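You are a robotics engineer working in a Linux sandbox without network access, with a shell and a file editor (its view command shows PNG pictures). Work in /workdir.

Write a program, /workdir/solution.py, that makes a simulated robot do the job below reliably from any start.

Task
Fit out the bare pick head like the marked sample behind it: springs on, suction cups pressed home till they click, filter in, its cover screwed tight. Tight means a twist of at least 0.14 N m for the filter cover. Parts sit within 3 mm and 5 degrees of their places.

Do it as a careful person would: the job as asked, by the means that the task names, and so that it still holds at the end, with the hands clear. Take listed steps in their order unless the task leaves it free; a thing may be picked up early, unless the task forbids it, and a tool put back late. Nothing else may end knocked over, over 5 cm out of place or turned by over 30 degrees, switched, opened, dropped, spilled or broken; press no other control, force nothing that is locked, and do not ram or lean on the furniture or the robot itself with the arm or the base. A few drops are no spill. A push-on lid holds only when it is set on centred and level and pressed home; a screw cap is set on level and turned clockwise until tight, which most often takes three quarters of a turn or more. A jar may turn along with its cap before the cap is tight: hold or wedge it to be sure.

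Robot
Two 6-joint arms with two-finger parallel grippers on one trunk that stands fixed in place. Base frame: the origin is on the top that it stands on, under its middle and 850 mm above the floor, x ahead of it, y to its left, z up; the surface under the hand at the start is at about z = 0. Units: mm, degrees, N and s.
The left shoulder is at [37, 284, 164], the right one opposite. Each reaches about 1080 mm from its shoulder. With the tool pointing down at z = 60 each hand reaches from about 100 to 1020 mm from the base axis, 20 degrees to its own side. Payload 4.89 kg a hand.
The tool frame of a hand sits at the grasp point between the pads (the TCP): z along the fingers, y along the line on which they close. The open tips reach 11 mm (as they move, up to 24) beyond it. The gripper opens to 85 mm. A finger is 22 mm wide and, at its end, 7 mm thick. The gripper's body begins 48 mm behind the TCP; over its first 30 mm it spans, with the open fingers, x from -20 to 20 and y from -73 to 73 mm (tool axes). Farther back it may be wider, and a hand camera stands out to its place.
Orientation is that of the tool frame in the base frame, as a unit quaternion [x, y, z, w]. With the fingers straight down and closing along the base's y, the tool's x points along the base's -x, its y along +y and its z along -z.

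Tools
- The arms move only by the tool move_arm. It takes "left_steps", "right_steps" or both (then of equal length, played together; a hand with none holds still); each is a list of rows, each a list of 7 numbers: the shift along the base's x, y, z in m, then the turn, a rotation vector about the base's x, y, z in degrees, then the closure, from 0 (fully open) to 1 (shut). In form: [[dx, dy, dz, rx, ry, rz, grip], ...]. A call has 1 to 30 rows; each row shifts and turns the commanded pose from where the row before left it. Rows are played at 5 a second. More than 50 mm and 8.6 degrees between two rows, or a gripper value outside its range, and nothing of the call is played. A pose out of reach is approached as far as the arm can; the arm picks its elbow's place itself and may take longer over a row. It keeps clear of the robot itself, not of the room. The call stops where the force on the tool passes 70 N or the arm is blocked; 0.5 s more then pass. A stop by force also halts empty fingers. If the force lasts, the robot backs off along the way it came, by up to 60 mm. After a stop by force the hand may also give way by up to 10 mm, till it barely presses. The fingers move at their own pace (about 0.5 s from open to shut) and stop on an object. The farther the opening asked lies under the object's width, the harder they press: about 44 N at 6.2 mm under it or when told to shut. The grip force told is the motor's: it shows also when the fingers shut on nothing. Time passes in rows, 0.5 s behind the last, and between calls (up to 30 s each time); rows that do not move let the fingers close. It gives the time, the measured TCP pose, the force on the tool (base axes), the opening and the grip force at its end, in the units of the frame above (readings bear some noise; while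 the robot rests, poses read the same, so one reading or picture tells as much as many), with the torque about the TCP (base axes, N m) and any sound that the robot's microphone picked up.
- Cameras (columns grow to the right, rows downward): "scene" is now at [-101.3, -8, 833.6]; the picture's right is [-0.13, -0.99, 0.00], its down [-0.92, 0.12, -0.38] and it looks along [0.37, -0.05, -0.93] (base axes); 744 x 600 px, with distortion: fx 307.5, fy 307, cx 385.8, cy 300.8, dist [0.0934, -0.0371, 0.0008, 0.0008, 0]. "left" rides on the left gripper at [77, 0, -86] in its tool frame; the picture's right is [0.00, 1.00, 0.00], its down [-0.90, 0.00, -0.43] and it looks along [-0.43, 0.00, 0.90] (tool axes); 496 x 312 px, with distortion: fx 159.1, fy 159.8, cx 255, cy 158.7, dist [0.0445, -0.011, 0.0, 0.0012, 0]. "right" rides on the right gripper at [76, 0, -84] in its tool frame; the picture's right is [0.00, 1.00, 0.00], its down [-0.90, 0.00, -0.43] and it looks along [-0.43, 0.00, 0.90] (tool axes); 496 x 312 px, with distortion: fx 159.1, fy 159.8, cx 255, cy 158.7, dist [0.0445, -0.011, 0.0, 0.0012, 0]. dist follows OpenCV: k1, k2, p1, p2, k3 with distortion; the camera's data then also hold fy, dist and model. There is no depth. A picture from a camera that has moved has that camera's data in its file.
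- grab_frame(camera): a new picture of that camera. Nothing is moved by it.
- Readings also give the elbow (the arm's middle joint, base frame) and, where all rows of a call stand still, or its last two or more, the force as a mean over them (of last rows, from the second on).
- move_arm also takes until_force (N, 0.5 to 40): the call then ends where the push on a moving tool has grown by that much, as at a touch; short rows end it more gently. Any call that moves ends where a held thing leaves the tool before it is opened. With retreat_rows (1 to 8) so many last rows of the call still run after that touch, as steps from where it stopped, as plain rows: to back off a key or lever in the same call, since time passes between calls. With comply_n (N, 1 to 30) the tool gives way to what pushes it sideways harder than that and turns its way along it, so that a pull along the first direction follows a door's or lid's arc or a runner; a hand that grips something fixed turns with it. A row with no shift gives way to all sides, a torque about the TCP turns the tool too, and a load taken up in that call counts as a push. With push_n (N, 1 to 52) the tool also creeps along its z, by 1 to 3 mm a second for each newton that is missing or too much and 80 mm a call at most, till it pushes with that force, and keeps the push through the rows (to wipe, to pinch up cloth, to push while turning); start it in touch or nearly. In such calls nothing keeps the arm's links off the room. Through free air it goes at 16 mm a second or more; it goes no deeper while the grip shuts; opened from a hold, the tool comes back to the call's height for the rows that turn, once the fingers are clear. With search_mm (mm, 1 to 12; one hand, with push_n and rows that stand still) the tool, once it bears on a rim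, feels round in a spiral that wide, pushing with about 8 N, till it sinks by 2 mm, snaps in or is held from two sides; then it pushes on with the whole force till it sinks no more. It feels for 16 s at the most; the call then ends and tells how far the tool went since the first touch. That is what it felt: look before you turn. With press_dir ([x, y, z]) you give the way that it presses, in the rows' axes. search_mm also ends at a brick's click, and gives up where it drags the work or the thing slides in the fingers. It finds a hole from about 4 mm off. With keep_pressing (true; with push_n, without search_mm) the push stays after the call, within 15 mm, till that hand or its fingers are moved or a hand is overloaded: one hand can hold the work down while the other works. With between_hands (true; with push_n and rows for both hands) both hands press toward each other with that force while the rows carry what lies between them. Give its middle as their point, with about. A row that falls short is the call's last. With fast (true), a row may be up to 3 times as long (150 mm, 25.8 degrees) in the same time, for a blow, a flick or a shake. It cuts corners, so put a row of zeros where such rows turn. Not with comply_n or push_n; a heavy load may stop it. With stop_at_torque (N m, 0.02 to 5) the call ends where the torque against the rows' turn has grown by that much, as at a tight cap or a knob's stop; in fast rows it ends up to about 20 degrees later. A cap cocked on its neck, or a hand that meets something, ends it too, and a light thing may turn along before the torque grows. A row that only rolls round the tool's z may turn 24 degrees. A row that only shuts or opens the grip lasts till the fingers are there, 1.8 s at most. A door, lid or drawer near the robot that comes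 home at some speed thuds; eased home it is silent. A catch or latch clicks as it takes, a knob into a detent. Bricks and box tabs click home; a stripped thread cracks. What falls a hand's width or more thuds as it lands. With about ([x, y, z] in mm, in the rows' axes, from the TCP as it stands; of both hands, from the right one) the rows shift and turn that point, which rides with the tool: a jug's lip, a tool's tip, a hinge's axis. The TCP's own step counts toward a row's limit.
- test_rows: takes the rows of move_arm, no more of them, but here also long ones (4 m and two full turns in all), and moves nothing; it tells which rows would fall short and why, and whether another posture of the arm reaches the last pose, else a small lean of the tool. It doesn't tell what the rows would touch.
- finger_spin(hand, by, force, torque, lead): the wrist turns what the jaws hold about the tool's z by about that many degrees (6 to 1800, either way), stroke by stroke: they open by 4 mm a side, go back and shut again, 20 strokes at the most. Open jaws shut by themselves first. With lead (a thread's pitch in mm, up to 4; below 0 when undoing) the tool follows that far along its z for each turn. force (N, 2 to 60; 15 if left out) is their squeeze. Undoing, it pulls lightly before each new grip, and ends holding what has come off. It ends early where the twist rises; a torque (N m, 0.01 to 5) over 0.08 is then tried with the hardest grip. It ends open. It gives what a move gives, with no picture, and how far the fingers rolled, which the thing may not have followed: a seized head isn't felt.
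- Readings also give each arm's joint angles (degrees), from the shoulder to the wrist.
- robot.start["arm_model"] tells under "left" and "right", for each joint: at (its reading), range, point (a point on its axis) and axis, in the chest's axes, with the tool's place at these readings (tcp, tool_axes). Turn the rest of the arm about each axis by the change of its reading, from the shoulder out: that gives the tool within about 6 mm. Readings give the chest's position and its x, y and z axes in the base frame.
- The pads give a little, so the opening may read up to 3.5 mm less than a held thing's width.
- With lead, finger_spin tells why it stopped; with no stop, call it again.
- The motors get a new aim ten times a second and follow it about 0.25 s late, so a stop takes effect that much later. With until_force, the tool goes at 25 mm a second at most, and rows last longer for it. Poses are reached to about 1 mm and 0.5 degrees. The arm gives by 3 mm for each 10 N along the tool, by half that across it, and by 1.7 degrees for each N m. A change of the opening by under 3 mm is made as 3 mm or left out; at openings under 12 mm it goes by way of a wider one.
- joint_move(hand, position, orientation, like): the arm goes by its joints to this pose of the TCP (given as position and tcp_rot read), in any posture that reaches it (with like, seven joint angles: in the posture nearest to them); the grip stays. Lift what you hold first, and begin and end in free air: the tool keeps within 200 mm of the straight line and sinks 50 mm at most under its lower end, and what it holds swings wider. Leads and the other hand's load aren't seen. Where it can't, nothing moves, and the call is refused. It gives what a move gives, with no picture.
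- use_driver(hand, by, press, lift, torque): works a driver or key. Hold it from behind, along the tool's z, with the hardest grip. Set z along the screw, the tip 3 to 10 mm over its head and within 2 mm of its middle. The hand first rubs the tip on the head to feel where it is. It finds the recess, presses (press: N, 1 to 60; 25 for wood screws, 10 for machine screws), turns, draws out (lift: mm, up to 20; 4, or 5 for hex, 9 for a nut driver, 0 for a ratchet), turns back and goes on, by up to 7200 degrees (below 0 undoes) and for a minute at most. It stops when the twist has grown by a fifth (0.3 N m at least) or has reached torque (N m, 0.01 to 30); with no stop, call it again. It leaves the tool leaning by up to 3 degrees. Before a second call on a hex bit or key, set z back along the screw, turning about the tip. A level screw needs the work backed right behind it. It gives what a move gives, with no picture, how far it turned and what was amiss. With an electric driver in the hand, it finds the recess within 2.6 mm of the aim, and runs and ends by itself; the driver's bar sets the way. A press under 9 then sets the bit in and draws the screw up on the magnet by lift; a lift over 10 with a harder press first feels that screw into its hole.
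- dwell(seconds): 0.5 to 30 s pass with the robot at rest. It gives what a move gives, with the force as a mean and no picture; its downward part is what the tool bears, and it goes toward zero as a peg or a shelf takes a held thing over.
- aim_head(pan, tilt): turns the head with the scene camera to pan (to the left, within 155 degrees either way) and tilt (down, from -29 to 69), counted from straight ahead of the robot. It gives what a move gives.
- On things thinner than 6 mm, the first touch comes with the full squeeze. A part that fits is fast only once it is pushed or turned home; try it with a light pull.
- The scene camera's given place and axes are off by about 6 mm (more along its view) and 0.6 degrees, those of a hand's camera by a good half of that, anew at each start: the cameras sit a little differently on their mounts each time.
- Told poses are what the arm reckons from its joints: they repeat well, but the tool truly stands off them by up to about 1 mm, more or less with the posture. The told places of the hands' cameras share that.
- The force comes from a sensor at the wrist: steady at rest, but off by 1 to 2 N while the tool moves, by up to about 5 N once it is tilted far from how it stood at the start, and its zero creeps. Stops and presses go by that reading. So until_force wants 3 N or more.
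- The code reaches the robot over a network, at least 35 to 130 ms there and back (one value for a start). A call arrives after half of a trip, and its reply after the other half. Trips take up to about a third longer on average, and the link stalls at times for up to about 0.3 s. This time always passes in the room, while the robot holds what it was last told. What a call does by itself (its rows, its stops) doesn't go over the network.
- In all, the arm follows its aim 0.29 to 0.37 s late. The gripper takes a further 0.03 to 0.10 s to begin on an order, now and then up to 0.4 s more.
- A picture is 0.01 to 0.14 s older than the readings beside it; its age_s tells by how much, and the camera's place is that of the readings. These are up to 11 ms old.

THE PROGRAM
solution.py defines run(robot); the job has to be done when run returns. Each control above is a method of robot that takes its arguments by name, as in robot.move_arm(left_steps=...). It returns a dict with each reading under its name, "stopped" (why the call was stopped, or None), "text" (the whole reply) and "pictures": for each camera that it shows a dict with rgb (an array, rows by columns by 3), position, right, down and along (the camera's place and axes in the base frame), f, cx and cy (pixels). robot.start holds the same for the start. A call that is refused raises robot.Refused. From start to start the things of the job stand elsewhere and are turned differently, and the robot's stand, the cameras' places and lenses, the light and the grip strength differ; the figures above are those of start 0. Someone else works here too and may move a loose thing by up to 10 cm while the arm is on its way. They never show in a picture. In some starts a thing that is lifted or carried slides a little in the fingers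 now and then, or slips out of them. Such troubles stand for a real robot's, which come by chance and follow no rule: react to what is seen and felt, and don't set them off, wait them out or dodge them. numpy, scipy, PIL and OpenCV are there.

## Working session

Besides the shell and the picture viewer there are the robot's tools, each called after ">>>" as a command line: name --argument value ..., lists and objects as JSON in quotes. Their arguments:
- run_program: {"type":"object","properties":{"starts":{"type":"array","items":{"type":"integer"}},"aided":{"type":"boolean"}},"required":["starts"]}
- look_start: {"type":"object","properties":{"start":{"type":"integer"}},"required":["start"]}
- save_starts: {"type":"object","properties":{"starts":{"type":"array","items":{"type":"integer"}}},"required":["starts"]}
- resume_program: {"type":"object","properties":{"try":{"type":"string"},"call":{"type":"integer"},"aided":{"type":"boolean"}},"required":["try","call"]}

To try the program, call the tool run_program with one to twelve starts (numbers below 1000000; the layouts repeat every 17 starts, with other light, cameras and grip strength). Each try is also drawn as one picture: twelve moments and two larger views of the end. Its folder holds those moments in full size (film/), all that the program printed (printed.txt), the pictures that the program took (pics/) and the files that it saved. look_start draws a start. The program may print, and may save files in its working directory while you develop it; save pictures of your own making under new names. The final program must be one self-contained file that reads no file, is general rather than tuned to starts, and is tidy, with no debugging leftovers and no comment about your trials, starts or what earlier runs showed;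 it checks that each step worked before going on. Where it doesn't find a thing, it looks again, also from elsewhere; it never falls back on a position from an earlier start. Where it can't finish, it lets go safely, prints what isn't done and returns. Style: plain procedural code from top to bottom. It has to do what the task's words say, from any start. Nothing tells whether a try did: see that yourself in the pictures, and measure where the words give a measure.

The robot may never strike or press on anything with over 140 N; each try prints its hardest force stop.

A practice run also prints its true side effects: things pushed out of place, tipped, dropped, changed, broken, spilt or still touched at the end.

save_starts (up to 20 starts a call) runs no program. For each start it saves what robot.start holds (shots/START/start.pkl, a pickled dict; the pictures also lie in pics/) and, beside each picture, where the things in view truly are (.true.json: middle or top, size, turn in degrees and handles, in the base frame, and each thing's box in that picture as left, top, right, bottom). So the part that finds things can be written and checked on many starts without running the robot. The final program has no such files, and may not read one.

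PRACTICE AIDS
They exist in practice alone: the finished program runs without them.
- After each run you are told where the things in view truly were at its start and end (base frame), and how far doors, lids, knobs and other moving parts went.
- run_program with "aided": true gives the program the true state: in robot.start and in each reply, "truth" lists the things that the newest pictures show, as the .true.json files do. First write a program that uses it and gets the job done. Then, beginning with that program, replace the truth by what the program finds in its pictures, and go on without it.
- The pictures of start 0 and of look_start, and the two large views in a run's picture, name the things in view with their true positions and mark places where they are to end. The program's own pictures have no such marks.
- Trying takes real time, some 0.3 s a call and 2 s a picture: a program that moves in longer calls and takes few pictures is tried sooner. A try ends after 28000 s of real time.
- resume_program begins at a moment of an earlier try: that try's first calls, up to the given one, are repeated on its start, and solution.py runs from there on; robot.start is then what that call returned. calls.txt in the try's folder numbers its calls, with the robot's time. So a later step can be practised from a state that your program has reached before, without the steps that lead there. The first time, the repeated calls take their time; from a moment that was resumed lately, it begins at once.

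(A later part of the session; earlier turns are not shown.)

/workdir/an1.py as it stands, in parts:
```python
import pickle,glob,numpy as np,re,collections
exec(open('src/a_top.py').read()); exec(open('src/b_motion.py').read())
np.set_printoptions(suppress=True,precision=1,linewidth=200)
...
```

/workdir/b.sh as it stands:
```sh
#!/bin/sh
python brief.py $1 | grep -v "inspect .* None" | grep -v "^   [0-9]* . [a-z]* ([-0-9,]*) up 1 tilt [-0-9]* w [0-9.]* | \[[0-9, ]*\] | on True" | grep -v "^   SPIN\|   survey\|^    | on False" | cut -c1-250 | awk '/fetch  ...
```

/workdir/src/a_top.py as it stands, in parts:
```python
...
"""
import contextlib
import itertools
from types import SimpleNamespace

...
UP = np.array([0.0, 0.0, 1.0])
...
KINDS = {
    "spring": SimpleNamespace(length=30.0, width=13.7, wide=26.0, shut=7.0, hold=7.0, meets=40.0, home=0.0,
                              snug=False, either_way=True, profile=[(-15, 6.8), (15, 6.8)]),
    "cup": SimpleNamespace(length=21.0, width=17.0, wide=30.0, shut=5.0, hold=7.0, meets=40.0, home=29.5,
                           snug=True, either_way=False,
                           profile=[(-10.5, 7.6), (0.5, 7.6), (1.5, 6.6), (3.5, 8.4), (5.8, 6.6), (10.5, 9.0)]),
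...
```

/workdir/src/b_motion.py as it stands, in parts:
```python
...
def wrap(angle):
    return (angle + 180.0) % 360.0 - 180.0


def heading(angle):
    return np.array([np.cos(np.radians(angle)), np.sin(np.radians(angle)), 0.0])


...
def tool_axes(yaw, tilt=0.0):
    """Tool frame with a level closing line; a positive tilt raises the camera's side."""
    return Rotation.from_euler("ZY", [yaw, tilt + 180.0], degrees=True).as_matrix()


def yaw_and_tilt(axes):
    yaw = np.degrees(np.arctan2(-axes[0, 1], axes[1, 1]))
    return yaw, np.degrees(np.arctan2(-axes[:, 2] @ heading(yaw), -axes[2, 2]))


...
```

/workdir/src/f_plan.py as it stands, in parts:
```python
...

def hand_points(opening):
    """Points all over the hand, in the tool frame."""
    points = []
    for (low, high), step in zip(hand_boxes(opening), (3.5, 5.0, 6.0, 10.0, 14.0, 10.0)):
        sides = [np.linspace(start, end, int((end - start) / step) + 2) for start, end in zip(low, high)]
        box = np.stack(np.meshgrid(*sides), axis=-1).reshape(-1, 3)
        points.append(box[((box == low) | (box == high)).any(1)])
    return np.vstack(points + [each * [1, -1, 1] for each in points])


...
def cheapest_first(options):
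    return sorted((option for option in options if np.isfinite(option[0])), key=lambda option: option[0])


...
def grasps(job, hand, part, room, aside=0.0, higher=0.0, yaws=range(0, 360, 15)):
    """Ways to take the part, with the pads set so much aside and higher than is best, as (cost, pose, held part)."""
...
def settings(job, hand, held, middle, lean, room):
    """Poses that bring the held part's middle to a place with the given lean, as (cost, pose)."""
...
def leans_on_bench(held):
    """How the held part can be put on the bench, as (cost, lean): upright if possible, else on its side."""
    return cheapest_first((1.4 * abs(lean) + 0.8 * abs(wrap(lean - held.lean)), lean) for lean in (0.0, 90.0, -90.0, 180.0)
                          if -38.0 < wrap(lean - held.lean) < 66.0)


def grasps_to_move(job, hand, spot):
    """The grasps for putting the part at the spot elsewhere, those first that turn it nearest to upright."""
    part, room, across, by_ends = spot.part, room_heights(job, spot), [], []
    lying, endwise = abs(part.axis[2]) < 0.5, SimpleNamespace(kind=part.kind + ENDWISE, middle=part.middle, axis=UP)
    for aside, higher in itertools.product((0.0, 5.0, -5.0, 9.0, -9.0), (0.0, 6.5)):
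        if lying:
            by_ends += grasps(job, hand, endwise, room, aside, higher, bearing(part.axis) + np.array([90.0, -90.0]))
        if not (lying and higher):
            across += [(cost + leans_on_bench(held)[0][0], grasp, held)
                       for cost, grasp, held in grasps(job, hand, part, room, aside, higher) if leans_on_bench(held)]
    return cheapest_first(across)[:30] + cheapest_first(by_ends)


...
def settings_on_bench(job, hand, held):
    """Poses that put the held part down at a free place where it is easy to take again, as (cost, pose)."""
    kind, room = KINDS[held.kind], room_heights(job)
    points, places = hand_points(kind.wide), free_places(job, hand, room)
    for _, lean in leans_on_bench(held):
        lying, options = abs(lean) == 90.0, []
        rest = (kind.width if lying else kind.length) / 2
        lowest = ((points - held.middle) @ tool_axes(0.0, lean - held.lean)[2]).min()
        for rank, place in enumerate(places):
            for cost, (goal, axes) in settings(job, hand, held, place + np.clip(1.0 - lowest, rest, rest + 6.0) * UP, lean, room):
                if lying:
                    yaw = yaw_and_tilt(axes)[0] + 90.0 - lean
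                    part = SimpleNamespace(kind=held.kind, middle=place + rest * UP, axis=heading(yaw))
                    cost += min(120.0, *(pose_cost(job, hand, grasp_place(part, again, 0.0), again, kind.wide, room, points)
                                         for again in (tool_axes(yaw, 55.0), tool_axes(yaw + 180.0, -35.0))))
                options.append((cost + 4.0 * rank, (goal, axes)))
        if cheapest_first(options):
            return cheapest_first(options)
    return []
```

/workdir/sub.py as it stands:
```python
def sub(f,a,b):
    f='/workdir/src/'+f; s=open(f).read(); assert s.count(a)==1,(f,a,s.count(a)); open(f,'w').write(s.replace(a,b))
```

>>> run_program --starts '[17,18,19,21,22,31,32,34]' --aided true

```text
start 17: the program ran to its end; ended at 1971 s after 1642 calls; force stops 0; side effects: none; picture: runs/054_start17/film.png
truly, at the start (base frame, mm): spindle spring middle [135.0, 232.0, 23.0], turned -55.0 degrees; spindle spring middle [165.0, 177.0, 23.0], turned 103.0 degrees; filter cartridge middle [410.0, -25.0, 13.0], turned -93.0 degrees; suction cup middle [123.0, -98.0, 10.0], turned 52.0 degrees; suction cup middle [127.0, -205.0, 10.0], turned -121.0 degrees; filter cover middle [283.0, -234.0, 19.0], turned -87.0 degrees; main switch middle [528.0, -295.0, 66.0], turned to 90.0 degrees (shut 0.0, open 90.0); speed dial middle [528.0, -375.0, 66.0], turned to 0.0 degrees (shut -60.0, open 60.0); start button middle [462.0, -295.0, 62.0], slid to -0.0 (shut 0.0, open 4.0); stop button middle [462.0, -375.0, 62.0], slid to -0.0 (shut 0.0, open 4.0); direction switch middle [528.0, -455.0, 66.0], turned to 45.0 degrees (shut -45.0, open 45.0); copper contact middle [675.0, -69.0, 7.0], turned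 -91.0 degrees; tarnished contact middle [438.0, -189.0, 5.0], turned 86.0 degrees; tarnished contact middle [465.0, -125.0, 5.0], turned 80.0 degrees; yellow rework tray middle [450.0, -140.0, 14.0], turned -90.0 degrees; tarnished contact middle [430.0, -157.0, 5.0], turned -90.0 degrees
truly, at the end (base frame, mm): spindle spring middle [275.0, -27.0, 43.0], turned -58.0 degrees; spindle spring middle [275.0, 77.0, 43.0], turned -84.0 degrees; spindle spring middle [276.0, 26.0, 43.0], turned 24.0 degrees; filter cartridge middle [410.0, -25.0, 13.0], turned -93.0 degrees; suction cup middle [275.0, 25.0, 68.0], turned 21.0 degrees; suction cup middle [276.0, 77.0, 68.0], turned -120.0 degrees; suction cup middle [-41.0, -295.0, 8.0], turned 108.0 degrees; filter cover middle [283.0, -234.0, 19.0], turned -87.0 degrees; emergency stop middle [460.0, -560.0, 78.0], slid to 0.0 (shut 0.0, open 8.0); parts scale tare button middle [394.0, -995.0, 19.0], slid to -0.0 (shut 0.0, open 2.0)
truly, parts that move: main switch turns from 0 (shut) to 90 (open) degrees: 90 at the start, 90 to 90 on the way, 90 at the end; speed dial turns from -60 (shut) to 60 (open) degrees: 0 at the start, 0 to 0 on the way, 0 at the end; start button slides from 0 (shut) to 4 (open) mm: -0 at the start, -0 to -0 on the way, -0 at the end; stop button slides from 0 (shut) to 4 (open) mm: -0 at the start, -0 to -0 on the way, -0 at the end; direction switch turns from -45 (shut) to 45 (open) degrees: 45 at the start, 45 to 45 on the way, 45 at the end; emergency stop slides from 0 (shut) to 8 (open) mm: 0 at the start, 0 to 0 on the way, 0 at the end; zero button slides from 0 (shut) to 4 (open) mm: -0 at the start, -0 to -0 on the way, -0 at the end; hood lamp switch turns from 0 (shut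) to 90 (open) degrees: 90 at the start, 90 to 90 on the way, 90 at the end
dropped; trying again
dropped; trying again
dropped; trying again
dropped; trying again
no cup is to be seen within reach; trying again
no cup is to be seen within reach; trying again
no cup is to be seen within reach; trying again
no cup is to be seen within reach; trying again
no cup is to be seen within reach; trying again
no cup is to be seen within reach; trying again
no cup is to be seen within reach; trying again
no cup is to be seen within reach; trying again
Stopped: the cup could not be fitted. Not fitted: cup, filter, cover.

start 18: the program ran to its end; ended at 1218 s after 885 calls; force stops 0; side effects: none; picture: runs/054_start18/film.png
truly, at the start (base frame, mm): spindle spring middle [300.0, 289.0, 23.0], turned -85.0 degrees; spindle spring middle [293.0, 241.0, 23.0], turned 44.0 degrees; filter cartridge middle [116.0, 220.0, 13.0], turned 110.0 degrees; suction cup middle [176.0, -160.0, 10.0], turned -90.0 degrees; suction cup middle [318.0, -220.0, 10.0], turned -71.0 degrees; suction cup middle [237.0, -124.0, 10.0], turned -97.0 degrees; filter cover middle [353.0, -81.0, 19.0], turned -92.0 degrees; blue parts tray middle [470.0, 455.0, 14.0], turned -90.0 degrees; copper contact middle [470.0, 471.0, 5.0], turned 85.0 degrees; copper contact middle [470.0, 439.0, 5.0], turned -81.0 degrees; copper contact middle [440.0, 440.0, 5.0], turned -92.0 degrees; copper contact middle [440.0, 471.0, 5.0], turned 86.0 degrees; copper contact middle [500.0, 471.0, 5.0], turned 81.0 degrees; copper contact middle [500.0, 438.0, 5.0], turned -95.0 degrees; copper contact middle [470.0, 404.0, 5.0], turned 97.0 degrees; copper contact middle [470.0,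 506.0, 5.0], turned -80.0 degrees
truly, at the end (base frame, mm): spindle spring middle [275.0, 24.0, 43.0], turned 0.0 degrees; spindle spring middle [275.0, 128.0, 43.0], turned -133.0 degrees; filter cartridge middle [275.0, -29.0, 48.0], turned 110.0 degrees; suction cup middle [275.0, 24.0, 68.0], turned 59.0 degrees; suction cup middle [275.0, 76.0, 68.0], turned -32.0 degrees; suction cup middle [275.0, 128.0, 68.0], turned -73.0 degrees; filter cover middle [275.0, -28.0, 47.0], turned -57.0 degrees; parts scale tare button middle [394.0, -945.0, 19.0], slid to -0.0 (shut 0.0, open 2.0); parts scale middle [480.0, -890.0, 9.0], turned -90.0 degrees
truly, parts that move: start button slides from 0 (shut) to 4 (open) mm: -0 at the start, -0 to -0 on the way, -0 at the end; main switch turns from 0 (shut) to 90 (open) degrees: 90 at the start, 90 to 90 on the way, 90 at the end; stop button slides from 0 (shut) to 4 (open) mm: -0 at the start, -0 to -0 on the way, -0 at the end; speed dial turns from -60 (shut) to 60 (open) degrees: 0 at the start, 0 to 0 on the way, 0 at the end; direction switch turns from -45 (shut) to 45 (open) degrees: 45 at the start, 45 to 45 on the way, 45 at the end; zero button slides from 0 (shut) to 4 (open) mm: -0 at the start, -0 to -0 on the way, -0 at the end; emergency stop slides from 0 (shut) to 8 (open) mm: 0 at the start, 0 to 0 on the way, 0 at the end; hood lamp switch turns from 0 (shut) to 90 (open) degrees: 90 at the start, 90 to 90 on the way, 90 at the end
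dropped; trying again
dropped; trying again
dropped; trying again
the cup is no longer where it was; trying again
dropped; trying again
dropped; trying again

start 19: the program ran to its end; ended at 1247 s after 857 calls; force stops 0; side effects: none; picture: runs/054_start19/film.png
truly, at the start (base frame, mm): spindle spring middle [202.0, 248.0, 23.0], turned -91.0 degrees; spindle spring middle [204.0, 169.0, 23.0], turned 138.0 degrees; spindle spring middle [123.0, 49.0, 15.0], turned 18.0 degrees; filter cartridge middle [341.0, -47.0, 13.0], turned 27.0 degrees; suction cup middle [149.0, -114.0, 10.0], turned 137.0 degrees; suction cup middle [120.0, -193.0, 10.0], turned -127.0 degrees; suction cup middle [196.0, -287.0, 10.0], turned -79.0 degrees; filter cover middle [334.0, -191.0, 19.0], turned -156.0 degrees; speed dial middle [528.0, -375.0, 66.0], turned to 0.0 degrees (shut -60.0, open 60.0); main switch middle [528.0, -295.0, 66.0], turned to 90.0 degrees (shut 0.0, open 90.0); direction switch middle [528.0, -455.0, 66.0], turned to 45.0 degrees (shut -45.0, open 45.0); stop button middle [462.0, -375.0, 62.0], slid to -0.0 (shut 0.0, open 4.0); start button middle [462.0, -295.0, 62.0], slid to -0.0 (shut 0.0, open 4.0); zero button middle [462.0, -455.0, 62.0], slid to -0.0 (shut 0.0, open 4.0); hood lamp switch middle [528.0, -560.0, 66.0], turned to 90.0 degrees (shut 0.0, open 90.0); emergency stop middle [460.0, -560.0, 78.0], slid to 0.0 (shut 0.0, open 8.0)
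truly, at the end (base frame, mm): spindle spring middle [275.0, -27.0, 43.0], turned 178.0 degrees; spindle spring middle [275.0, 77.0, 43.0], turned 108.0 degrees; spindle spring middle [275.0, 26.0, 43.0], turned 7.0 degrees; filter cartridge middle [274.0, -79.0, 48.0], turned 88.0 degrees; suction cup middle [275.0, 25.0, 68.0], turned -66.0 degrees; suction cup middle [275.0, 77.0, 68.0], turned -120.0 degrees; suction cup middle [275.0, -27.0, 68.0], turned -49.0 degrees; filter cover middle [275.0, -79.0, 48.0], turned -134.0 degrees; emergency stop middle [460.0, -560.0, 78.0], slid to 0.0 (shut 0.0, open 8.0); parts scale tare button middle [394.0, -995.0, 19.0], slid to -0.0 (shut 0.0, open 2.0)
truly, parts that move: speed dial turns from -60 (shut) to 60 (open) degrees: 0 at the start, 0 to 0 on the way, 0 at the end; main switch turns from 0 (shut) to 90 (open) degrees: 90 at the start, 90 to 90 on the way, 90 at the end; direction switch turns from -45 (shut) to 45 (open) degrees: 45 at the start, 45 to 45 on the way, 45 at the end; stop button slides from 0 (shut) to 4 (open) mm: -0 at the start, -0 to -0 on the way, -0 at the end; start button slides from 0 (shut) to 4 (open) mm: -0 at the start, -0 to -0 on the way, -0 at the end; zero button slides from 0 (shut) to 4 (open) mm: -0 at the start, -0 to -0 on the way, -0 at the end; hood lamp switch turns from 0 (shut) to 90 (open) degrees: 90 at the start, 90 to 90 on the way, 90 at the end; emergency stop slides from 0 (shut) to 8 (open) mm: 0 at the start, 0 to 0 on the way, 0 at the end
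dropped; trying again
dropped; trying again
the left hand did not get where it was sent (stopped in row 10 (left hand): the held thing left the tool; the commanded pose is now the measured one); trying again
dropped; trying again
dropped; trying again
dropped; trying again

start 21: the program ran to its end; ended at 1181 s after 875 calls; force stops 0; side effects: none; picture: runs/054_start21/film.png
truly, at the start (base frame, mm): spindle spring middle [239.0, 260.0, 23.0], turned -114.0 degrees; spindle spring middle [217.0, 204.0, 23.0], turned -105.0 degrees; spindle spring middle [203.0, 177.0, 23.0], turned -114.0 degrees; filter cartridge middle [314.0, 189.0, 13.0], turned -94.0 degrees; suction cup middle [186.0, -106.0, 10.0], turned -123.0 degrees; suction cup middle [236.0, -235.0, 10.0], turned -96.0 degrees; suction cup middle [199.0, -247.0, 10.0], turned 103.0 degrees; filter cover middle [271.0, -189.0, 19.0], turned 171.0 degrees; main switch middle [528.0, -295.0, 66.0], turned to 90.0 degrees (shut 0.0, open 90.0); start button middle [462.0, -295.0, 62.0], slid to -0.0 (shut 0.0, open 4.0); speed dial middle [528.0, -375.0, 66.0], turned to 0.0 degrees (shut -60.0, open 60.0); yellow rework tray middle [450.0, -140.0, 14.0], turned -90.0 degrees; tarnished contact middle [465.0, -125.0, 5.0], turned 80.0 degrees; tarnished contact middle [438.0, -189.0, 5.0], turned 86.0 degrees; tarnished contact middle [465.0, -91.0, 5.0], turned -95.0 degrees; tarnished contact middle [430.0, -157.0, 5.0], turned -90.0 degrees
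truly, at the end (base frame, mm): spindle spring middle [275.0, 78.0, 43.0], turned -160.0 degrees; filter cartridge middle [274.0, -78.0, 48.0], turned -129.0 degrees; suction cup middle [275.0, 78.0, 68.0], turned 142.0 degrees; suction cup middle [275.0, -26.0, 68.0], turned -68.0 degrees; suction cup middle [275.0, 26.0, 68.0], turned 132.0 degrees; filter cover middle [275.0, -78.0, 48.0], turned -149.0 degrees; emergency stop middle [460.0, -560.0, 78.0], slid to 0.0 (shut 0.0, open 8.0); parts scale tare button middle [394.0, -995.0, 19.0], slid to -0.0 (shut 0.0, open 2.0)
truly, parts that move: main switch turns from 0 (shut) to 90 (open) degrees: 90 at the start, 90 to 90 on the way, 90 at the end; start button slides from 0 (shut) to 4 (open) mm: -0 at the start, -0 to -0 on the way, -0 at the end; speed dial turns from -60 (shut) to 60 (open) degrees: 0 at the start, 0 to 0 on the way, 0 at the end; emergency stop slides from 0 (shut) to 8 (open) mm: 0 at the start, 0 to 0 on the way, 0 at the end; stop button slides from 0 (shut) to 4 (open) mm: -0 at the start, -0 to -0 on the way, -0 at the end; zero button slides from 0 (shut) to 4 (open) mm: -0 at the start, -0 to -0 on the way, -0 at the end; direction switch turns from -45 (shut) to 45 (open) degrees: 45 at the start, 45 to 45 on the way, 45 at the end; hood lamp switch turns from 0 (shut) to 90 (open) degrees: 90 at the start, 90 to 90 on the way, 90 at the end
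dropped; trying again
dropped; trying again
dropped; trying again
dropped; trying again
dropped; trying again
dropped; trying again

start 22: the program ran to its end; ended at 427 s after 361 calls; force stops 0; side effects: none; picture: runs/054_start22/film.png
truly, at the start (base frame, mm): spindle spring middle [331.0, 257.0, 23.0], turned -96.0 degrees; spindle spring middle [309.0, 227.0, 23.0], turned -78.0 degrees; spindle spring middle [233.0, 150.0, 15.0], turned -71.0 degrees; filter cartridge middle [150.0, 7.0, 13.0], turned 173.0 degrees; suction cup middle [207.0, -198.0, 10.0], turned -53.0 degrees; suction cup middle [279.0, -241.0, 10.0], turned -82.0 degrees; suction cup middle [262.0, -163.0, 10.0], turned 55.0 degrees; filter cover middle [186.0, -121.0, 19.0], turned -106.0 degrees; main switch middle [528.0, -295.0, 66.0], turned to 90.0 degrees (shut 0.0, open 90.0); speed dial middle [528.0, -375.0, 66.0], turned to 0.0 degrees (shut -60.0, open 60.0); start button middle [462.0, -295.0, 62.0], slid to -0.0 (shut 0.0, open 4.0); direction switch middle [528.0, -455.0, 66.0], turned to 45.0 degrees (shut -45.0, open 45.0); stop button middle [462.0, -375.0, 62.0], slid to -0.0 (shut 0.0, open 4.0); zero button middle [462.0, -455.0, 62.0], slid to -0.0 (shut 0.0, open 4.0); copper contact middle [500.0, 354.0, 5.0], turned 81.0 degrees; copper contact middle [470.0, 354.0, 5.0], turned 97.0 degrees
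truly, at the end (base frame, mm): spindle spring middle [263.0, 12.0, 35.0], turned 38.0 degrees; spindle spring middle [275.0, 78.0, 43.0], turned -97.0 degrees; spindle spring middle [275.0, 27.0, 43.0], turned -99.0 degrees; filter cartridge middle [150.0, 7.0, 13.0], turned 173.0 degrees; suction cup middle [207.0, -198.0, 10.0], turned -53.0 degrees; suction cup middle [279.0, -241.0, 10.0], turned -82.0 degrees; suction cup middle [262.0, -163.0, 10.0], turned 55.0 degrees; filter cover middle [186.0, -121.0, 19.0], turned -106.0 degrees; emergency stop middle [460.0, -560.0, 78.0], slid to 0.0 (shut 0.0, open 8.0); parts scale tare button middle [394.0, -995.0, 19.0], slid to -0.0 (shut 0.0, open 2.0)
truly, parts that move: main switch turns from 0 (shut) to 90 (open) degrees: 90 at the start, 90 to 90 on the way, 90 at the end; speed dial turns from -60 (shut) to 60 (open) degrees: 0 at the start, 0 to 0 on the way, 0 at the end; start button slides from 0 (shut) to 4 (open) mm: -0 at the start, -0 to -0 on the way, -0 at the end; direction switch turns from -45 (shut) to 45 (open) degrees: 45 at the start, 45 to 45 on the way, 45 at the end; stop button slides from 0 (shut) to 4 (open) mm: -0 at the start, -0 to -0 on the way, -0 at the end; zero button slides from 0 (shut) to 4 (open) mm: -0 at the start, -0 to -0 on the way, -0 at the end; emergency stop slides from 0 (shut) to 8 (open) mm: 0 at the start, 0 to 0 on the way, 0 at the end; hood lamp switch turns from 0 (shut) to 90 (open) degrees: 90 at the start, 90 to 90 on the way, 90 at the end
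dropped; trying again
dropped; trying again
the spring cannot be brought to its place; trying again
the spring cannot be brought to its place; trying again
the spring cannot be brought to its place; trying again
the spring cannot be brought to its place; trying again
the spring cannot be brought to its place; trying again
the spring cannot be brought to its place; trying again
the spring cannot be brought to its place; trying again
the spring cannot be brought to its place; trying again
Stopped: the spring could not be fitted. Not fitted: spring, cup, cup, cup, filter, cover.

start 31: the program ran to its end; ended at 1623 s after 1191 calls; force stops 0; side effects: none; picture: runs/054_start31/film.png
truly, at the start (base frame, mm): spindle spring middle [172.0, 270.0, 23.0], turned -123.0 degrees; spindle spring middle [148.0, 232.0, 23.0], turned -123.0 degrees; spindle spring middle [166.0, 90.0, 15.0], turned -158.0 degrees; filter cartridge middle [193.0, 44.0, 13.0], turned 63.0 degrees; suction cup middle [135.0, -126.0, 10.0], turned -115.0 degrees; suction cup middle [125.0, -192.0, 10.0], turned -119.0 degrees; suction cup middle [248.0, -331.0, 10.0], turned -106.0 degrees; filter cover middle [304.0, -260.0, 19.0], turned 117.0 degrees; main switch middle [528.0, -295.0, 66.0], turned to 90.0 degrees (shut 0.0, open 90.0); speed dial middle [528.0, -375.0, 66.0], turned to 0.0 degrees (shut -60.0, open 60.0); start button middle [462.0, -295.0, 62.0], slid to -0.0 (shut 0.0, open 4.0); black plastic tray middle [731.0, 50.0, 11.0], turned -91.0 degrees; stop button middle [462.0, -375.0, 62.0], slid to -0.0 (shut 0.0, open 4.0); direction switch middle [528.0, -455.0, 66.0], turned to 45.0 degrees (shut -45.0, open 45.0); zero button middle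 [462.0, -455.0, 62.0], slid to -0.0 (shut 0.0, open 4.0); copper contact middle [500.0, 354.0, 5.0], turned 81.0 degrees
truly, at the end (base frame, mm): spindle spring middle [275.0, 77.0, 43.0], turned 177.0 degrees; filter cartridge middle [275.0, -78.0, 48.0], turned 125.0 degrees; suction cup middle [275.0, -26.0, 68.0], turned 76.0 degrees; suction cup middle [275.0, 78.0, 68.0], turned -120.0 degrees; suction cup middle [275.0, 26.0, 68.0], turned -46.0 degrees; filter cover middle [275.0, -78.0, 48.0], turned 65.0 degrees; emergency stop middle [460.0, -560.0, 78.0], slid to 0.0 (shut 0.0, open 8.0); parts scale tare button middle [394.0, -995.0, 19.0], slid to -0.0 (shut 0.0, open 2.0)
truly, parts that move: main switch turns from 0 (shut) to 90 (open) degrees: 90 at the start, 90 to 90 on the way, 90 at the end; speed dial turns from -60 (shut) to 60 (open) degrees: 0 at the start, 0 to 0 on the way, 0 at the end; start button slides from 0 (shut) to 4 (open) mm: -0 at the start, -0 to -0 on the way, -0 at the end; stop button slides from 0 (shut) to 4 (open) mm: -0 at the start, -0 to -0 on the way, -0 at the end; direction switch turns from -45 (shut) to 45 (open) degrees: 45 at the start, 45 to 45 on the way, 45 at the end; zero button slides from 0 (shut) to 4 (open) mm: -0 at the start, -0 to -0 on the way, -0 at the end; emergency stop slides from 0 (shut) to 8 (open) mm: 0 at the start, 0 to 0 on the way, 0 at the end; hood lamp switch turns from 0 (shut) to 90 (open) degrees: 90 at the start, 90 to 90 on the way, 90 at the end
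dropped; trying again
dropped; trying again
dropped; trying again
the cup is not in the fingers; trying again
dropped; trying again
the right hand did not get where it was sent (stopped in row 20 (right hand): the held thing left the tool; the commanded pose is now the measured one); trying again
the right hand did not get where it was sent (stopped in row 14 (right hand): the held thing left the tool; the commanded pose is now the measured one); trying again
dropped; trying again
dropped; trying again

start 32: the program ran to its end; ended at 1465 s after 1049 calls; force stops 0; side effects: none; picture: runs/054_start32/film.png
truly, at the start (base frame, mm): spindle spring middle [202.0, 300.0, 23.0], turned -74.0 degrees; spindle spring middle [214.0, 257.0, 23.0], turned -74.0 degrees; spindle spring middle [248.0, 197.0, 23.0], turned -111.0 degrees; filter cartridge middle [113.0, 80.0, 13.0], turned -54.0 degrees; suction cup middle [161.0, -201.0, 10.0], turned -95.0 degrees; suction cup middle [276.0, -282.0, 10.0], turned -61.0 degrees; suction cup middle [332.0, -337.0, 10.0], turned 34.0 degrees; filter cover middle [178.0, -101.0, 19.0], turned -66.0 degrees; main switch middle [528.0, -295.0, 66.0], turned to 90.0 degrees (shut 0.0, open 90.0); speed dial middle [528.0, -375.0, 66.0], turned to 0.0 degrees (shut -60.0, open 60.0); start button middle [462.0, -295.0, 62.0], slid to -0.0 (shut 0.0, open 4.0); stop button middle [462.0, -375.0, 62.0], slid to -0.0 (shut 0.0, open 4.0); direction switch middle [528.0, -455.0, 66.0], turned to 45.0 degrees (shut -45.0, open 45.0); zero button middle [462.0, -455.0, 62.0], slid to -0.0 (shut 0.0, open 4.0); copper contact middle [500.0, 354.0, 5.0], turned 81.0 degrees; copper contact middle [470.0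, 354.0, 5.0], turned 97.0 degrees
truly, at the end (base frame, mm): spindle spring middle [275.0, -26.0, 43.0], turned 52.0 degrees; spindle spring middle [275.0, 78.0, 43.0], turned -138.0 degrees; spindle spring middle [275.0, 26.0, 43.0], turned -140.0 degrees; filter cartridge middle [275.0, -78.0, 48.0], turned -44.0 degrees; suction cup middle [275.0, 78.0, 68.0], turned -105.0 degrees; suction cup middle [275.0, -26.0, 68.0], turned -5.0 degrees; suction cup middle [275.0, 26.0, 68.0], turned 90.0 degrees; filter cover middle [275.0, -78.0, 48.0], turned 19.0 degrees; emergency stop middle [460.0, -560.0, 78.0], slid to 0.0 (shut 0.0, open 8.0); parts scale tare button middle [394.0, -995.0, 19.0], slid to -0.0 (shut 0.0, open 2.0)
truly, parts that move: main switch turns from 0 (shut) to 90 (open) degrees: 90 at the start, 90 to 90 on the way, 90 at the end; speed dial turns from -60 (shut) to 60 (open) degrees: 0 at the start, 0 to 0 on the way, 0 at the end; start button slides from 0 (shut) to 4 (open) mm: -0 at the start, -0 to -0 on the way, -0 at the end; stop button slides from 0 (shut) to 4 (open) mm: -0 at the start, -0 to -0 on the way, -0 at the end; direction switch turns from -45 (shut) to 45 (open) degrees: 45 at the start, 45 to 45 on the way, 45 at the end; zero button slides from 0 (shut) to 4 (open) mm: -0 at the start, -0 to -0 on the way, -0 at the end; emergency stop slides from 0 (shut) to 8 (open) mm: 0 at the start, 0 to 0 on the way, 0 at the end; hood lamp switch turns from 0 (shut) to 90 (open) degrees: 90 at the start, 90 to 90 on the way, 90 at the end
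dropped; trying again
dropped; trying again
the spring is not in the fingers; trying again
dropped; trying again
dropped; trying again
dropped; trying again
dropped; trying again

start 34: the program ran to its end; ended at 1262 s after 879 calls; force stops 0; side effects: none; picture: runs/054_start34/film.png
truly, at the start (base frame, mm): spindle spring middle [135.0, 232.0, 23.0], turned -55.0 degrees; spindle spring middle [165.0, 177.0, 23.0], turned 103.0 degrees; filter cartridge middle [410.0, -25.0, 13.0], turned -93.0 degrees; suction cup middle [123.0, -98.0, 10.0], turned 52.0 degrees; suction cup middle [127.0, -205.0, 10.0], turned -121.0 degrees; filter cover middle [283.0, -234.0, 19.0], turned -87.0 degrees; main switch middle [528.0, -295.0, 66.0], turned to 90.0 degrees (shut 0.0, open 90.0); start button middle [462.0, -295.0, 62.0], slid to -0.0 (shut 0.0, open 4.0); speed dial middle [528.0, -375.0, 66.0], turned to 0.0 degrees (shut -60.0, open 60.0); stop button middle [462.0, -375.0, 62.0], slid to -0.0 (shut 0.0, open 4.0); tarnished contact middle [438.0, -189.0, 5.0], turned 86.0 degrees; tarnished contact middle [465.0, -125.0, 5.0], turned 80.0 degrees; yellow rework tray middle [450.0, -140.0, 14.0], turned -90.0 degrees; tarnished contact middle [430.0, -157.0, 5.0], turned -90.0 degrees; tarnished contact middle [465.0, -91.0, 5.0], turned -95.0 degrees; copper contact middle [675.0, -69.0, 7.0], turned -91.0 degrees
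truly, at the end (base frame, mm): spindle spring middle [275.0, -27.0, 43.0], turned 11.0 degrees; spindle spring middle [275.0, 78.0, 43.0], turned -85.0 degrees; filter cartridge middle [275.0, -79.0, 48.0], turned -94.0 degrees; suction cup middle [275.0, 78.0, 68.0], turned 33.0 degrees; suction cup middle [275.0, 26.0, 68.0], turned 135.0 degrees; suction cup middle [275.0, -26.0, 68.0], turned -105.0 degrees; filter cover middle [275.0, -78.0, 47.0], turned -56.0 degrees; emergency stop middle [460.0, -560.0, 78.0], slid to 0.0 (shut 0.0, open 8.0); parts scale tare button middle [394.0, -995.0, 19.0], slid to -0.0 (shut 0.0, open 2.0)
truly, parts that move: main switch turns from 0 (shut) to 90 (open) degrees: 90 at the start, 90 to 90 on the way, 90 at the end; start button slides from 0 (shut) to 4 (open) mm: -0 at the start, -0 to -0 on the way, -0 at the end; speed dial turns from -60 (shut) to 60 (open) degrees: 0 at the start, 0 to 0 on the way, 0 at the end; stop button slides from 0 (shut) to 4 (open) mm: -0 at the start, -0 to -0 on the way, -0 at the end; emergency stop slides from 0 (shut) to 8 (open) mm: 0 at the start, 0 to 0 on the way, 0 at the end; zero button slides from 0 (shut) to 4 (open) mm: -0 at the start, -0 to -0 on the way, -0 at the end; direction switch turns from -45 (shut) to 45 (open) degrees: 45 at the start, 45 to 45 on the way, 45 at the end; hood lamp switch turns from 0 (shut) to 90 (open) degrees: 90 at the start, 90 to 90 on the way, 90 at the end
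dropped; trying again
dropped; trying again
dropped; trying again
dropped; trying again
the cup held by its ends is not in the fingers; trying again
dropped; trying again
```

```bash
cd /workdir; sed -n 4,60p runs/054_start22/notes.txt | cut -c1-240
```

```text
  #103-106 t105 inspect left -> True <spring [331.4 256.5  23. ] [0. 0. 1.]> at [331.4 256.5]
  #106-114 t116 pick left <spring <spring [331.4 256.5  23. ] [0. 0. 1.]>> -> True <spring [ 1.  0. 24.] 0.0> w 14.0 F 23 yaw 30 tilt -0
     # 116 ['mount'] move_arm  ['heard: thud'] []
DROP spring at [315.8 160.5 150. ]
  # 118 mount RAISED Mishap('dropped') []
 #123-126 t130 is_on left spring 78.0 -> False dev 
 #126-170 t168 survey 1 -> None board ([325.8 211.9   8. ] 84.0) spots [(207, -198, 404), (262, -163, 396), (279, -241, 384), (150, 7, 328), (187, -120, 856), (233, 150, 200), (285, 248, 440), (309, 225, 168), (321, 167, 0), (325, 211, 0), 
  #172-175 t184 inspect left -> True <spring [309.6 226.6  23. ] [0. 0. 1.]> at [309.6 226.6]
  #175-182 t197 pick left <spring <spring [309.6 226.6  23. ] [0. 0. 1.]>> -> True <spring [ 0.4 -0.  24.9] 0.0> w 14.0 F 23 yaw -30 tilt 0
     # 184 ['mount'] move_arm  ['heard: thud'] []
DROP spring at [308.3 191.1 150. ]
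  # 186 mount RAISED Mishap('dropped') []
 #191-194 t209 is_on left spring 78.0 -> False dev 
 #194-265 t267 survey 2 -> None board ([325.8 211.9   8. ] 84.0) spots [(207, -199, 416), (262, -162, 360), (279, -241, 392), (131, -429, 88), (150, 7, 292), (187, -119, 976), (233, 150, 220), (285, 248, 404), (308, 226, 156), (321, 167, 0)
  #267-270 t285 inspect left -> True <spring [309.1 226.4  23. ] [0. 0. 1.]> at [309.1 226.4]
  #270-279 t300 pick left <spring <spring [309.1 226.4  23. ] [0. 0. 1.]>> -> True <spring [ 0.2 -0.  24.1] 0.0> w 13.2 F 23 yaw -30 tilt 0
  #279-281 t302 carry left 50.0 -> [276.5  78.1  67.1] yaw -60 tilt 0
     # 282 true in hand spr [ 0.5  0.5 24. ] tilt 0 model [ 0.2 -0.  24.1]
 #279-294 t321 mount left 78.0 -> None stops [70, 67]
 #294-297 t323 is_on left spring 78.0 -> True dev 
  #297-300 t325 inspect left -> True None at [321.1 167.1]
  #300-303 t327 inspect left -> True None at [325.8 211.9]
  #303-306 t330 inspect left -> True None at [330.5 256.7]
  #306-309 t333 inspect left -> True <spring [233.  150.5  15. ] [0. 0. 1.]> at [233.  150.5]
  #309-317 t347 pick left <spring <spring [233.  150.5  15. ] [0. 0. 1.]>> -> True <spring [ 0.2  0.  24.3] 0.0> w 13.5 F 22 yaw -30 tilt 0
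  #317-319 t350 carry left 50.0 -> [276.5  26.1  67.3] yaw -60 tilt 0
     # 320 true in hand spr [-0.3 -0.1 32.4] tilt 2 model [ 0.2  0.  24.3]
 #317-330 t366 mount left 26.0 -> None stops [75]
 #330-333 t367 is_on left spring 26.0 -> True dev 
  #333-336 t369 inspect left -> True <filter [150.1   6.7  13. ] [0. 0. 1.]> at [150.1   6.7]
  #339-339 t378 inspect right -> False None at [ 131.8 -429.1]
  #339-339 t378 inspect left -> False None at [ 131.8 -429.1]
  #339-342 t383 inspect left -> True <spring [285.7 248.8   6.8] [-0.6  0.8  0. ]> at [285.7 248.8]
  #342-342 t383 pick left <spring <spring [285.7 248.8   6.8] [-0.6  0.8  0. ]>> -> False 
  #342-351 t399 pick left <spring <spring [285.7 248.8   6.8] [-0.6  0.8  0. ]>> -> True <spring [10.8 -0.  16.8] -50.0> w 14.0 F 24 yaw 126 tilt -40
    # 351 carry RAISED Mishap('the spring cannot be brought to its place') 
   # 354 carry RAISED Mishap('the spring cannot be brought to its place') 
   # 354 carry RAISED Mishap('the spring cannot be brought to its place') 
   # 354 carry RAISED Mishap('the spring cannot be brought to its place') 
   # 354 carry RAISED Mishap('the spring cannot be brought to its place') 
   # 354 carry RAISED Mishap('the spring cannot be brought to its place') 
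   # 354 carry RAISED Mishap('the spring cannot be brought to its place') 
   # 354 carry RAISED Mishap('the spring cannot be brought to its place') 
   # 354 carry RAISED Mishap('the spring cannot be brought to its place') 
```

```bash
cd /workdir; python - <<'EOF'
from sub import sub
sub('f_plan.py', '''    """How the held part can be put on the bench, as (cost, lean): upright if possible, else on its side."""
    return cheapest_first((1.4 * abs(lean) + 0.8 * abs(wrap(lean - held.lean)), lean) for lean in (0.0, 90.0, -90.0, 180.0)
                          if -38.0 < wrap(lean - held.lean) < 66.0)
''','''    """How the held part can be put on the bench, upright if possible, as (cost, lean, height of its middle)."""
    kind, options = KINDS[held.kind], []
    for lean in (0.0, 90.0, -90.0, 180.0):
        tilt, rest = wrap(lean - held.lean), (kind.width if abs(lean) == 90.0 else kind.length) / 2
        if -41.0 < tilt < 66.0:
            height = max(rest, 1.0 - ((hand_points(kind.wide) - held.middle) @ tool_axes(0.0, tilt)[2]).min())
            options.append((1.4 * abs(lean) + 0.8 * abs(tilt) + 20.0 * max(height - rest - 5.0, 0.0), lean, height))
    return cheapest_first(options)
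''')
sub('f_plan.py','''            across += [(cost + leans_on_bench(held)[0][0], grasp, held)
                       for cost, grasp, held in grasps(job, hand, part, room, aside, higher) if leans_on_bench(held)]
''','''            across += [(cost + best[0], grasp, held) for cost, grasp, held in grasps(job, hand, part, room, aside, higher)
                       for best in leans_on_bench(held)[:1]]
''')
sub('f_plan.py','''    for _, lean in leans_on_bench(held):
        lying, options = abs(lean) == 90.0, []
        rest = (kind.width if lying else kind.length) / 2
        lowest = ((points - held.middle) @ tool_axes(0.0, lean - held.lean)[2]).min()
        for rank, place in enumerate(places):
            for cost, (goal, axes) in settings(job, hand, held, place + np.clip(1.0 - lowest, rest, rest + 6.0) * UP, lean, room):
                if lying:
                    yaw = yaw_and_tilt(axes)[0] + 90.0 - lean
                    part = SimpleNamespace(kind=held.kind, middle=place + rest * UP, axis=heading(yaw))
''','''    for _, lean, height in leans_on_bench(held):
        options = []
        for rank, place in enumerate(places):
            for cost, (goal, axes) in settings(job, hand, held, place + height * UP, lean, room):
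                if abs(lean) == 90.0:
                    yaw = yaw_and_tilt(axes)[0] + 90.0 - lean
                    part = SimpleNamespace(kind=held.kind, middle=place + kind.width / 2 * UP, axis=heading(yaw))
''')
sub('f_plan.py','def hand_points(opening):','@functools.cache\ndef hand_points(opening):')
sub('a_top.py','import contextlib\n','import contextlib\nimport functools\n')
EOF
./b.sh 054 | grep -v "thud\|^   DROP\|dropped" | cut -c1-200 | head -150
```

```text
== runs/054_start17
   102 l spring (110,270) up 1 tilt 22 w 13.9
   172 l spring (165,177) up 1 tilt -0 w 13.9
   327 l spring (230,128) up 0 tilt -0 w 13.9 | put down
   346 r spring (172,-1) up 0 tilt 60 w 13.9 | [99, 59] | on True 
   382 l spring (236,99) up 1 tilt -0 w 13.9 | put down
   430 r cup (95,-288) up 1 tilt 32 w 12.0
   498 r cup (123,-97) up 1 tilt -0 w 12.0
   #684-686 t942 draw_out right <cup <cup [ -35.2 -294.6    8.5] [1.  0.1 0. ]>> -> False
   #686-694 t942 draw_out left <cup <cup [ -35.2 -294.6    8.5] [1.  0.1 0. ]>> -> False
   # 694 fetch RAISED Mishap('no cup is to be seen within reach')
   # 806 fetch RAISED Mishap('no cup is to be seen within reach')
   #952-954 t1258 draw_out right <cup <cup [ -40.5 -294.8    8.5] [1.  0.1 0. ]>> -> False
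   #954-960 t1258 draw_out left <cup <cup [ -40.5 -294.8    8.5] [1.  0.1 0. ]>> -> False
   #1518-1521 t1847 draw_out right <cup <cup [ -40.5 -295.5    8.5] [1.  0.1 0. ]>> -> False
   #1521-1525 t1847 draw_out left <cup <cup [ -40.5 -295.5    8.5] [1.  0.1 0. ]>> -> False
== runs/054_start18
   106 l spring (293,241) up 1 tilt -0 w 14.0
   175 l spring (300,289) up 1 tilt 0 w 14.0
   413 r cup (176,-161) up 1 tilt 0 w 12.8
   482 r cup (217,-192) up 0 tilt -25 w 12.4 | put down
   # 502 pick RAISED Mishap('the cup is no longer where it was')
   581 l cup (92,18) up 1 tilt -12 w 12.0
   676 l cup (165,122) up 0 tilt 0 w 12.8 | put down
   692 l cup (173,50) up 0 tilt -25 w 12.8 | put down
   765 r cover (353,-81) up 1 tilt -0 w 32.0
   #878-882 t1211 touch_top right cover -78.0 -> -4.3
   #858-883 t1212 screw_cover right -> None twists [0.02, 0.02, 0.02, 0.02, 0.02, 0.01, 0.02, 0.0, -0.03, 0.18, 0.25, 0.0]
== runs/054_start19
   102 l spring (203,248) up 1 tilt 12 w 13.7
   204 l spring (123,48) up 1 tilt -0 w 13.7
   319 l spring (335,139) up 0 tilt 0 w 14.1 | put down
   337 l spring (176,-0) up 0 tilt -30 w 14.1
   # 346 carry RAISED Mishap('the left hand did not get where it was sent (stopped in row 10 (left hand): the held thing left the tool; the commanded pose is now the measured one)')
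   426 r spring (225,-3) up 0 tilt -25 w 14.1 | put down
   478 r cup (121,-193) up 1 tilt 12 w 11.5
   572 r cup (150,-114) up 1 tilt 0 w 11.8
   638 l cup (196,1) up 0 tilt 0 w 11.8 | put down
   657 l cup (176,-1) up 0 tilt -25 w 11.8 | put down
   723 r filter (343,-47) up 1 tilt -0 w 18.1
   #850-854 t1240 touch_top right cover -78.0 -> -4.1
   #836-855 t1241 screw_cover right -> None twists [-0.04, -0.02, -0.05, 0.17, 0.21, -0.02]
== runs/054_start21
   102 l spring (203,178) up 1 tilt -0 w 13.6
   170 l spring (217,204) up 1 tilt -0 w 13.6
   358 r cup (187,-105) up 1 tilt 0 w 11.6
   427 r cup (211,-36) up -1 tilt -32 w 11.6 | put down
   451 l cup (167,2) up 0 tilt -25 w 11.9 | put down
   468 l cup (172,3) up 1 tilt 0 w 11.9
   656 l filter (314,189) up 1 tilt 0 w 17.7
   753 r cover (271,-189) up 1 tilt -0 w 32.8
   #868-872 t1174 touch_top right cover -78.0 -> -4.2
   #845-873 t1175 screw_cover right -> None twists [0.03, 0.03, 0.03, 0.03, 0.02, 0.02, 0.03, 0.02, -0.02, 0.22, 0.23, 0.23, 0.11, 0.25, 0.01]
== runs/054_start22
   106 l spring (331,256) up 1 tilt -0 w 14.0
   175 l spring (310,227) up 1 tilt 0 w 14.0
   309 l spring (233,150) up 1 tilt 0 w 13.5 | ERR [-0.5, -0.1, 8.1] tilt 2 | [75] | on True 
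   342 l spring (286,249) up 0 tilt -40 w 14.0
   # 351 carry RAISED Mishap('the spring cannot be brought to its place')
   # 354 carry RAISED Mishap('the spring cannot be brought to its place')
   # 354 carry RAISED Mishap('the spring cannot be brought to its place')
   # 354 carry RAISED Mishap('the spring cannot be brought to its place')
   # 354 carry RAISED Mishap('the spring cannot be brought to its place')
   # 354 carry RAISED Mishap('the spring cannot be brought to its place')
   # 354 carry RAISED Mishap('the spring cannot be brought to its place')
   # 354 carry RAISED Mishap('the spring cannot be brought to its place')
   # 354 carry RAISED Mishap('the spring cannot be brought to its place')
== runs/054_start31
   105 l spring (171,269) up 1 tilt 12 w 13.7
   207 l spring (166,90) up 1 tilt -0 w 13.7
   #287-295 t338 pick left <spring <spring [306.2 134.3   6.8] [-0.8  0.5  0. ]>> -> True <spring held by its ends [-1.2 -0.  19.4] -12.0> w 29.6 F 20 yaw 58 tilt 11
    | put down
   307 r spring (173,-39) up 0 tilt 35 w 14.1 | [58, 55] | on True 
   341 l spring (207,59) up 1 tilt -0 w 13.7 | put down
   388 r cup (134,-127) up 1 tilt -0 w 12.7
   # 459 pick RAISED Mishap('the cup is not in the fingers')
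   540 l cup (158,4) up 1 tilt -0 w 12.3
   636 l cup (231,48) up 0 tilt 5 w 12.7 | put down
   655 r cup (173,-37) up 0 tilt -40 w 12.3
   # 664 carry RAISED Mishap('the right hand did not get where it was sent (stopped in row 20 (right hand): the held thing left the tool; the commanded pose is now the measured one)')
   748 r cup (226,-42) up -1 tilt -32 w 12.3
   # 764 carry RAISED Mishap('the right hand did not get where it was sent (stopped in row 14 (right hand): the held thing left the tool; the commanded pose is now the measured one)')
   909 r cup (105,-39) up 0 tilt 65 w 12.3 | put down
   960 l filter (192,44) up 1 tilt -0 w 17.3
   1026 r filter (192,-47) up 0 tilt -20 w 18.1 | [74, 58] | on True 
   1055 r cover (303,-260) up 1 tilt 0 w 32.9
   1123 r cover (365,-351) up 0 tilt 65 w 31.9 | put down
   #1184-1188 t1616 touch_top right cover -78.0 -> -4.3
   #1164-1189 t1617 screw_cover right -> None twists [0.0, 0.0, 0.0, 0.0, -0.01, 0.0, -0.01, 0.0, 0.01, 0.2, 0.26, 0.03]
== runs/054_start32
   102 l spring (202,301) up 1 tilt 12 w 13.5
   170 l spring (248,198) up 1 tilt 0 w 14.0
   312 l spring (344,76) up 0 tilt -0 w 14.0 | put down
   # 333 pick RAISED Mishap('the spring is not in the fingers')
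   419 l spring (189,98) up 0 tilt -25 w 13.5 | put down
   488 r spring (162,-50) up 0 tilt -20 w 14.0 | [54, 51] | on True 
   512 r cup (160,-200) up 1 tilt 12 w 11.1
   580 r cup (276,-282) up 1 tilt 0 w 11.6
   790 l filter (113,81) up 1 tilt -0 w 17.3
   888 r cover (178,-101) up 1 tilt -0 w 32.4
   956 r cover (141,-93) up 0 tilt -0 w 32.7 | put down
   978 l cover (162,2) up 0 tilt -25 w 32.1 | put down
   #1039-1045 t1455 touch_top left cover -78.0 -> -4.6
   #1018-1046 t1456 screw_cover left -> None twists [0.03, 0.04, 0.01, 0.23, 0.21, 0.2, 0.22, 0.23, 0.23, 0.25, 0.26, 0.28, 0.03]
== runs/054_start34
   102 l spring (110,269) up 1 tilt 22 w 14.0
   170 l spring (165,177) up 1 tilt 0 w 14.0
   310 l spring (216,100) up 0 tilt -10 w 14.0 | put down
   329 r spring (171,1) up 0 tilt -40 w 14.0 | [59, 56] | on True 
   357 l spring (212,79) up 0 tilt -20 w 14.0 | [54, 51] | on True 
   390 r cup (126,-205) up 1 tilt 12 w 12.8
   459 r cup (96,-289) up 1 tilt 32 w 12.8
   579 r cup (134,-217) up 0 tilt 15 w 12.8 | put down
   595 r cup (171,-34) up 0 tilt -25 w 12.8 | put down
   616 l cup (132,14) up 1 tilt 0 w 12.8 | ERR [-0.6, 0.4, -1.7] tilt 1 | [88, 87] | on True 
   # 651 pick RAISED Mishap('the cup held by its ends is not in the fingers')
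   738 r filter (409,-26) up 1 tilt 0 w 17.6
   833 r cover (282,-234) up 1 tilt 0 w 32.4 | ERR [-2.1, 0.2, -0.3] tilt 1 | [76] | on True 
   #871-876 t1255 touch_top right cover -78.0 -> -4.9
   #852-877 t1256 screw_cover right -> None twists [-0.03, -0.02, -0.02, -0.02, -0.03, -0.03, -0.03, -0.02, 0.0, 0.22, -0.02]
```

```bash
cd /workdir; grep -l "does not click" runs/*/notes.txt; grep -c "press_cup" runs/*/notes.txt | grep -v ":0"; grep -h "heard" runs/0[2-5]*/notes.txt | sed "s/.*\['heard/heard/; s/'\].*//" | sort | uniq -c; grep -h RAISED runs/0[2-5]*/notes.txt | sed 's/.*# [0-9]* //; s/stopped in row [0-9]*//; s/\[[0-9, ]*\]//; s/left\|right/H/g' | cut -c1-150 | sort | uniq -c | sort -rn
```

```text
runs/047_start92/notes.txt
runs/027_start29/notes.txt:2
runs/027_start71/notes.txt:1
runs/047_start92/notes.txt:8
runs/048_start95/notes.txt:2
    185 heard: snap
     59 heard: thud
      1 heard: thud, thud
     44 mount RAISED Mishap('dropped')
     42 fetch RAISED Mishap('no spring is to be seen within reach')
     41 fetch RAISED Mishap('no cup is to be seen within reach')
     39 mount RAISED Mishap('dropped') 
     17 mount RAISED Mishap('the cup does not go on')
      9 fetch RAISED Mishap('no cover is to be seen within reach')
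      9 carry RAISED Mishap('the spring cannot be brought to its place') 
      8 press_cup RAISED Mishap('the cup does not click')
      8 fetch RAISED Mishap('no cup is to be seen within reach') 
      7 pick RAISED Mishap('the cup is not in the fingers')
      7 fetch RAISED Mishap('no spring is to be seen within reach') 
      7 carry RAISED Mishap('the spring cannot be brought to its place')
      5 is_on RAISED Mishap('the head cannot be seen from above')
      5 carry RAISED Mishap('the H hand did not get where it was sent ( (H hand): the held thing H the tool; the commanded pose is now the measured one)')
      4 carry RAISED Mishap('the H hand did not get where it was sent ( (H hand): the held thing H the tool; the commanded pose is now the measured one)') 
      3 put_down RAISED Mishap('the spring is not in the fingers')
      3 put_down RAISED Mishap('the cup is not in the fingers')
      3 fetch RAISED Mishap('no filter is to be seen within reach')
      2 put_down RAISED Mishap('the filter is not in the fingers')
      2 pick RAISED Mishap('the spring is no longer where it was')
      2 pick RAISED Mishap('the filter is not in the fingers')
      2 pick RAISED Mishap('the cup is no longer where it was')
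      2 mount RAISED Mishap('the filter does not go on') 
      1 survey RAISED Mishap('the H hand did not get where it was sent')
      1 survey RAISED Mishap('the H hand cannot be taken out of the way')
      1 screw_cover RAISED Mishap('the cover does not screw down tight')
      1 put_down RAISED Mishap('the cover is not in the fingers')
      1 pick RAISED Mishap('the spring is not in the fingers') 
      1 pick RAISED Mishap('the spring is not in the fingers')
      1 pick RAISED Mishap('the fingers met something on the way to the spring')
      1 pick RAISED Mishap('the filter is no longer where it was') 
      1 pick RAISED Mishap('the filter is no longer where it was')
      1 pick RAISED Mishap('the cup is not in the fingers') 
      1 pick RAISED Mishap('the cup is no longer where it was') 
      1 pick RAISED Mishap('the cup held by its ends is not in the fingers') 
      1 fetch RAISED Mishap('the cup cannot be stood upH')
      1 carry RAISED Mishap('the H hand did not get where it was sent')
      1 carry RAISED Mishap('the H hand did not get where it was sent (out of reach)')
      1 calibrate RAISED Mishap('the H hand cannot be taken out of the way')
```

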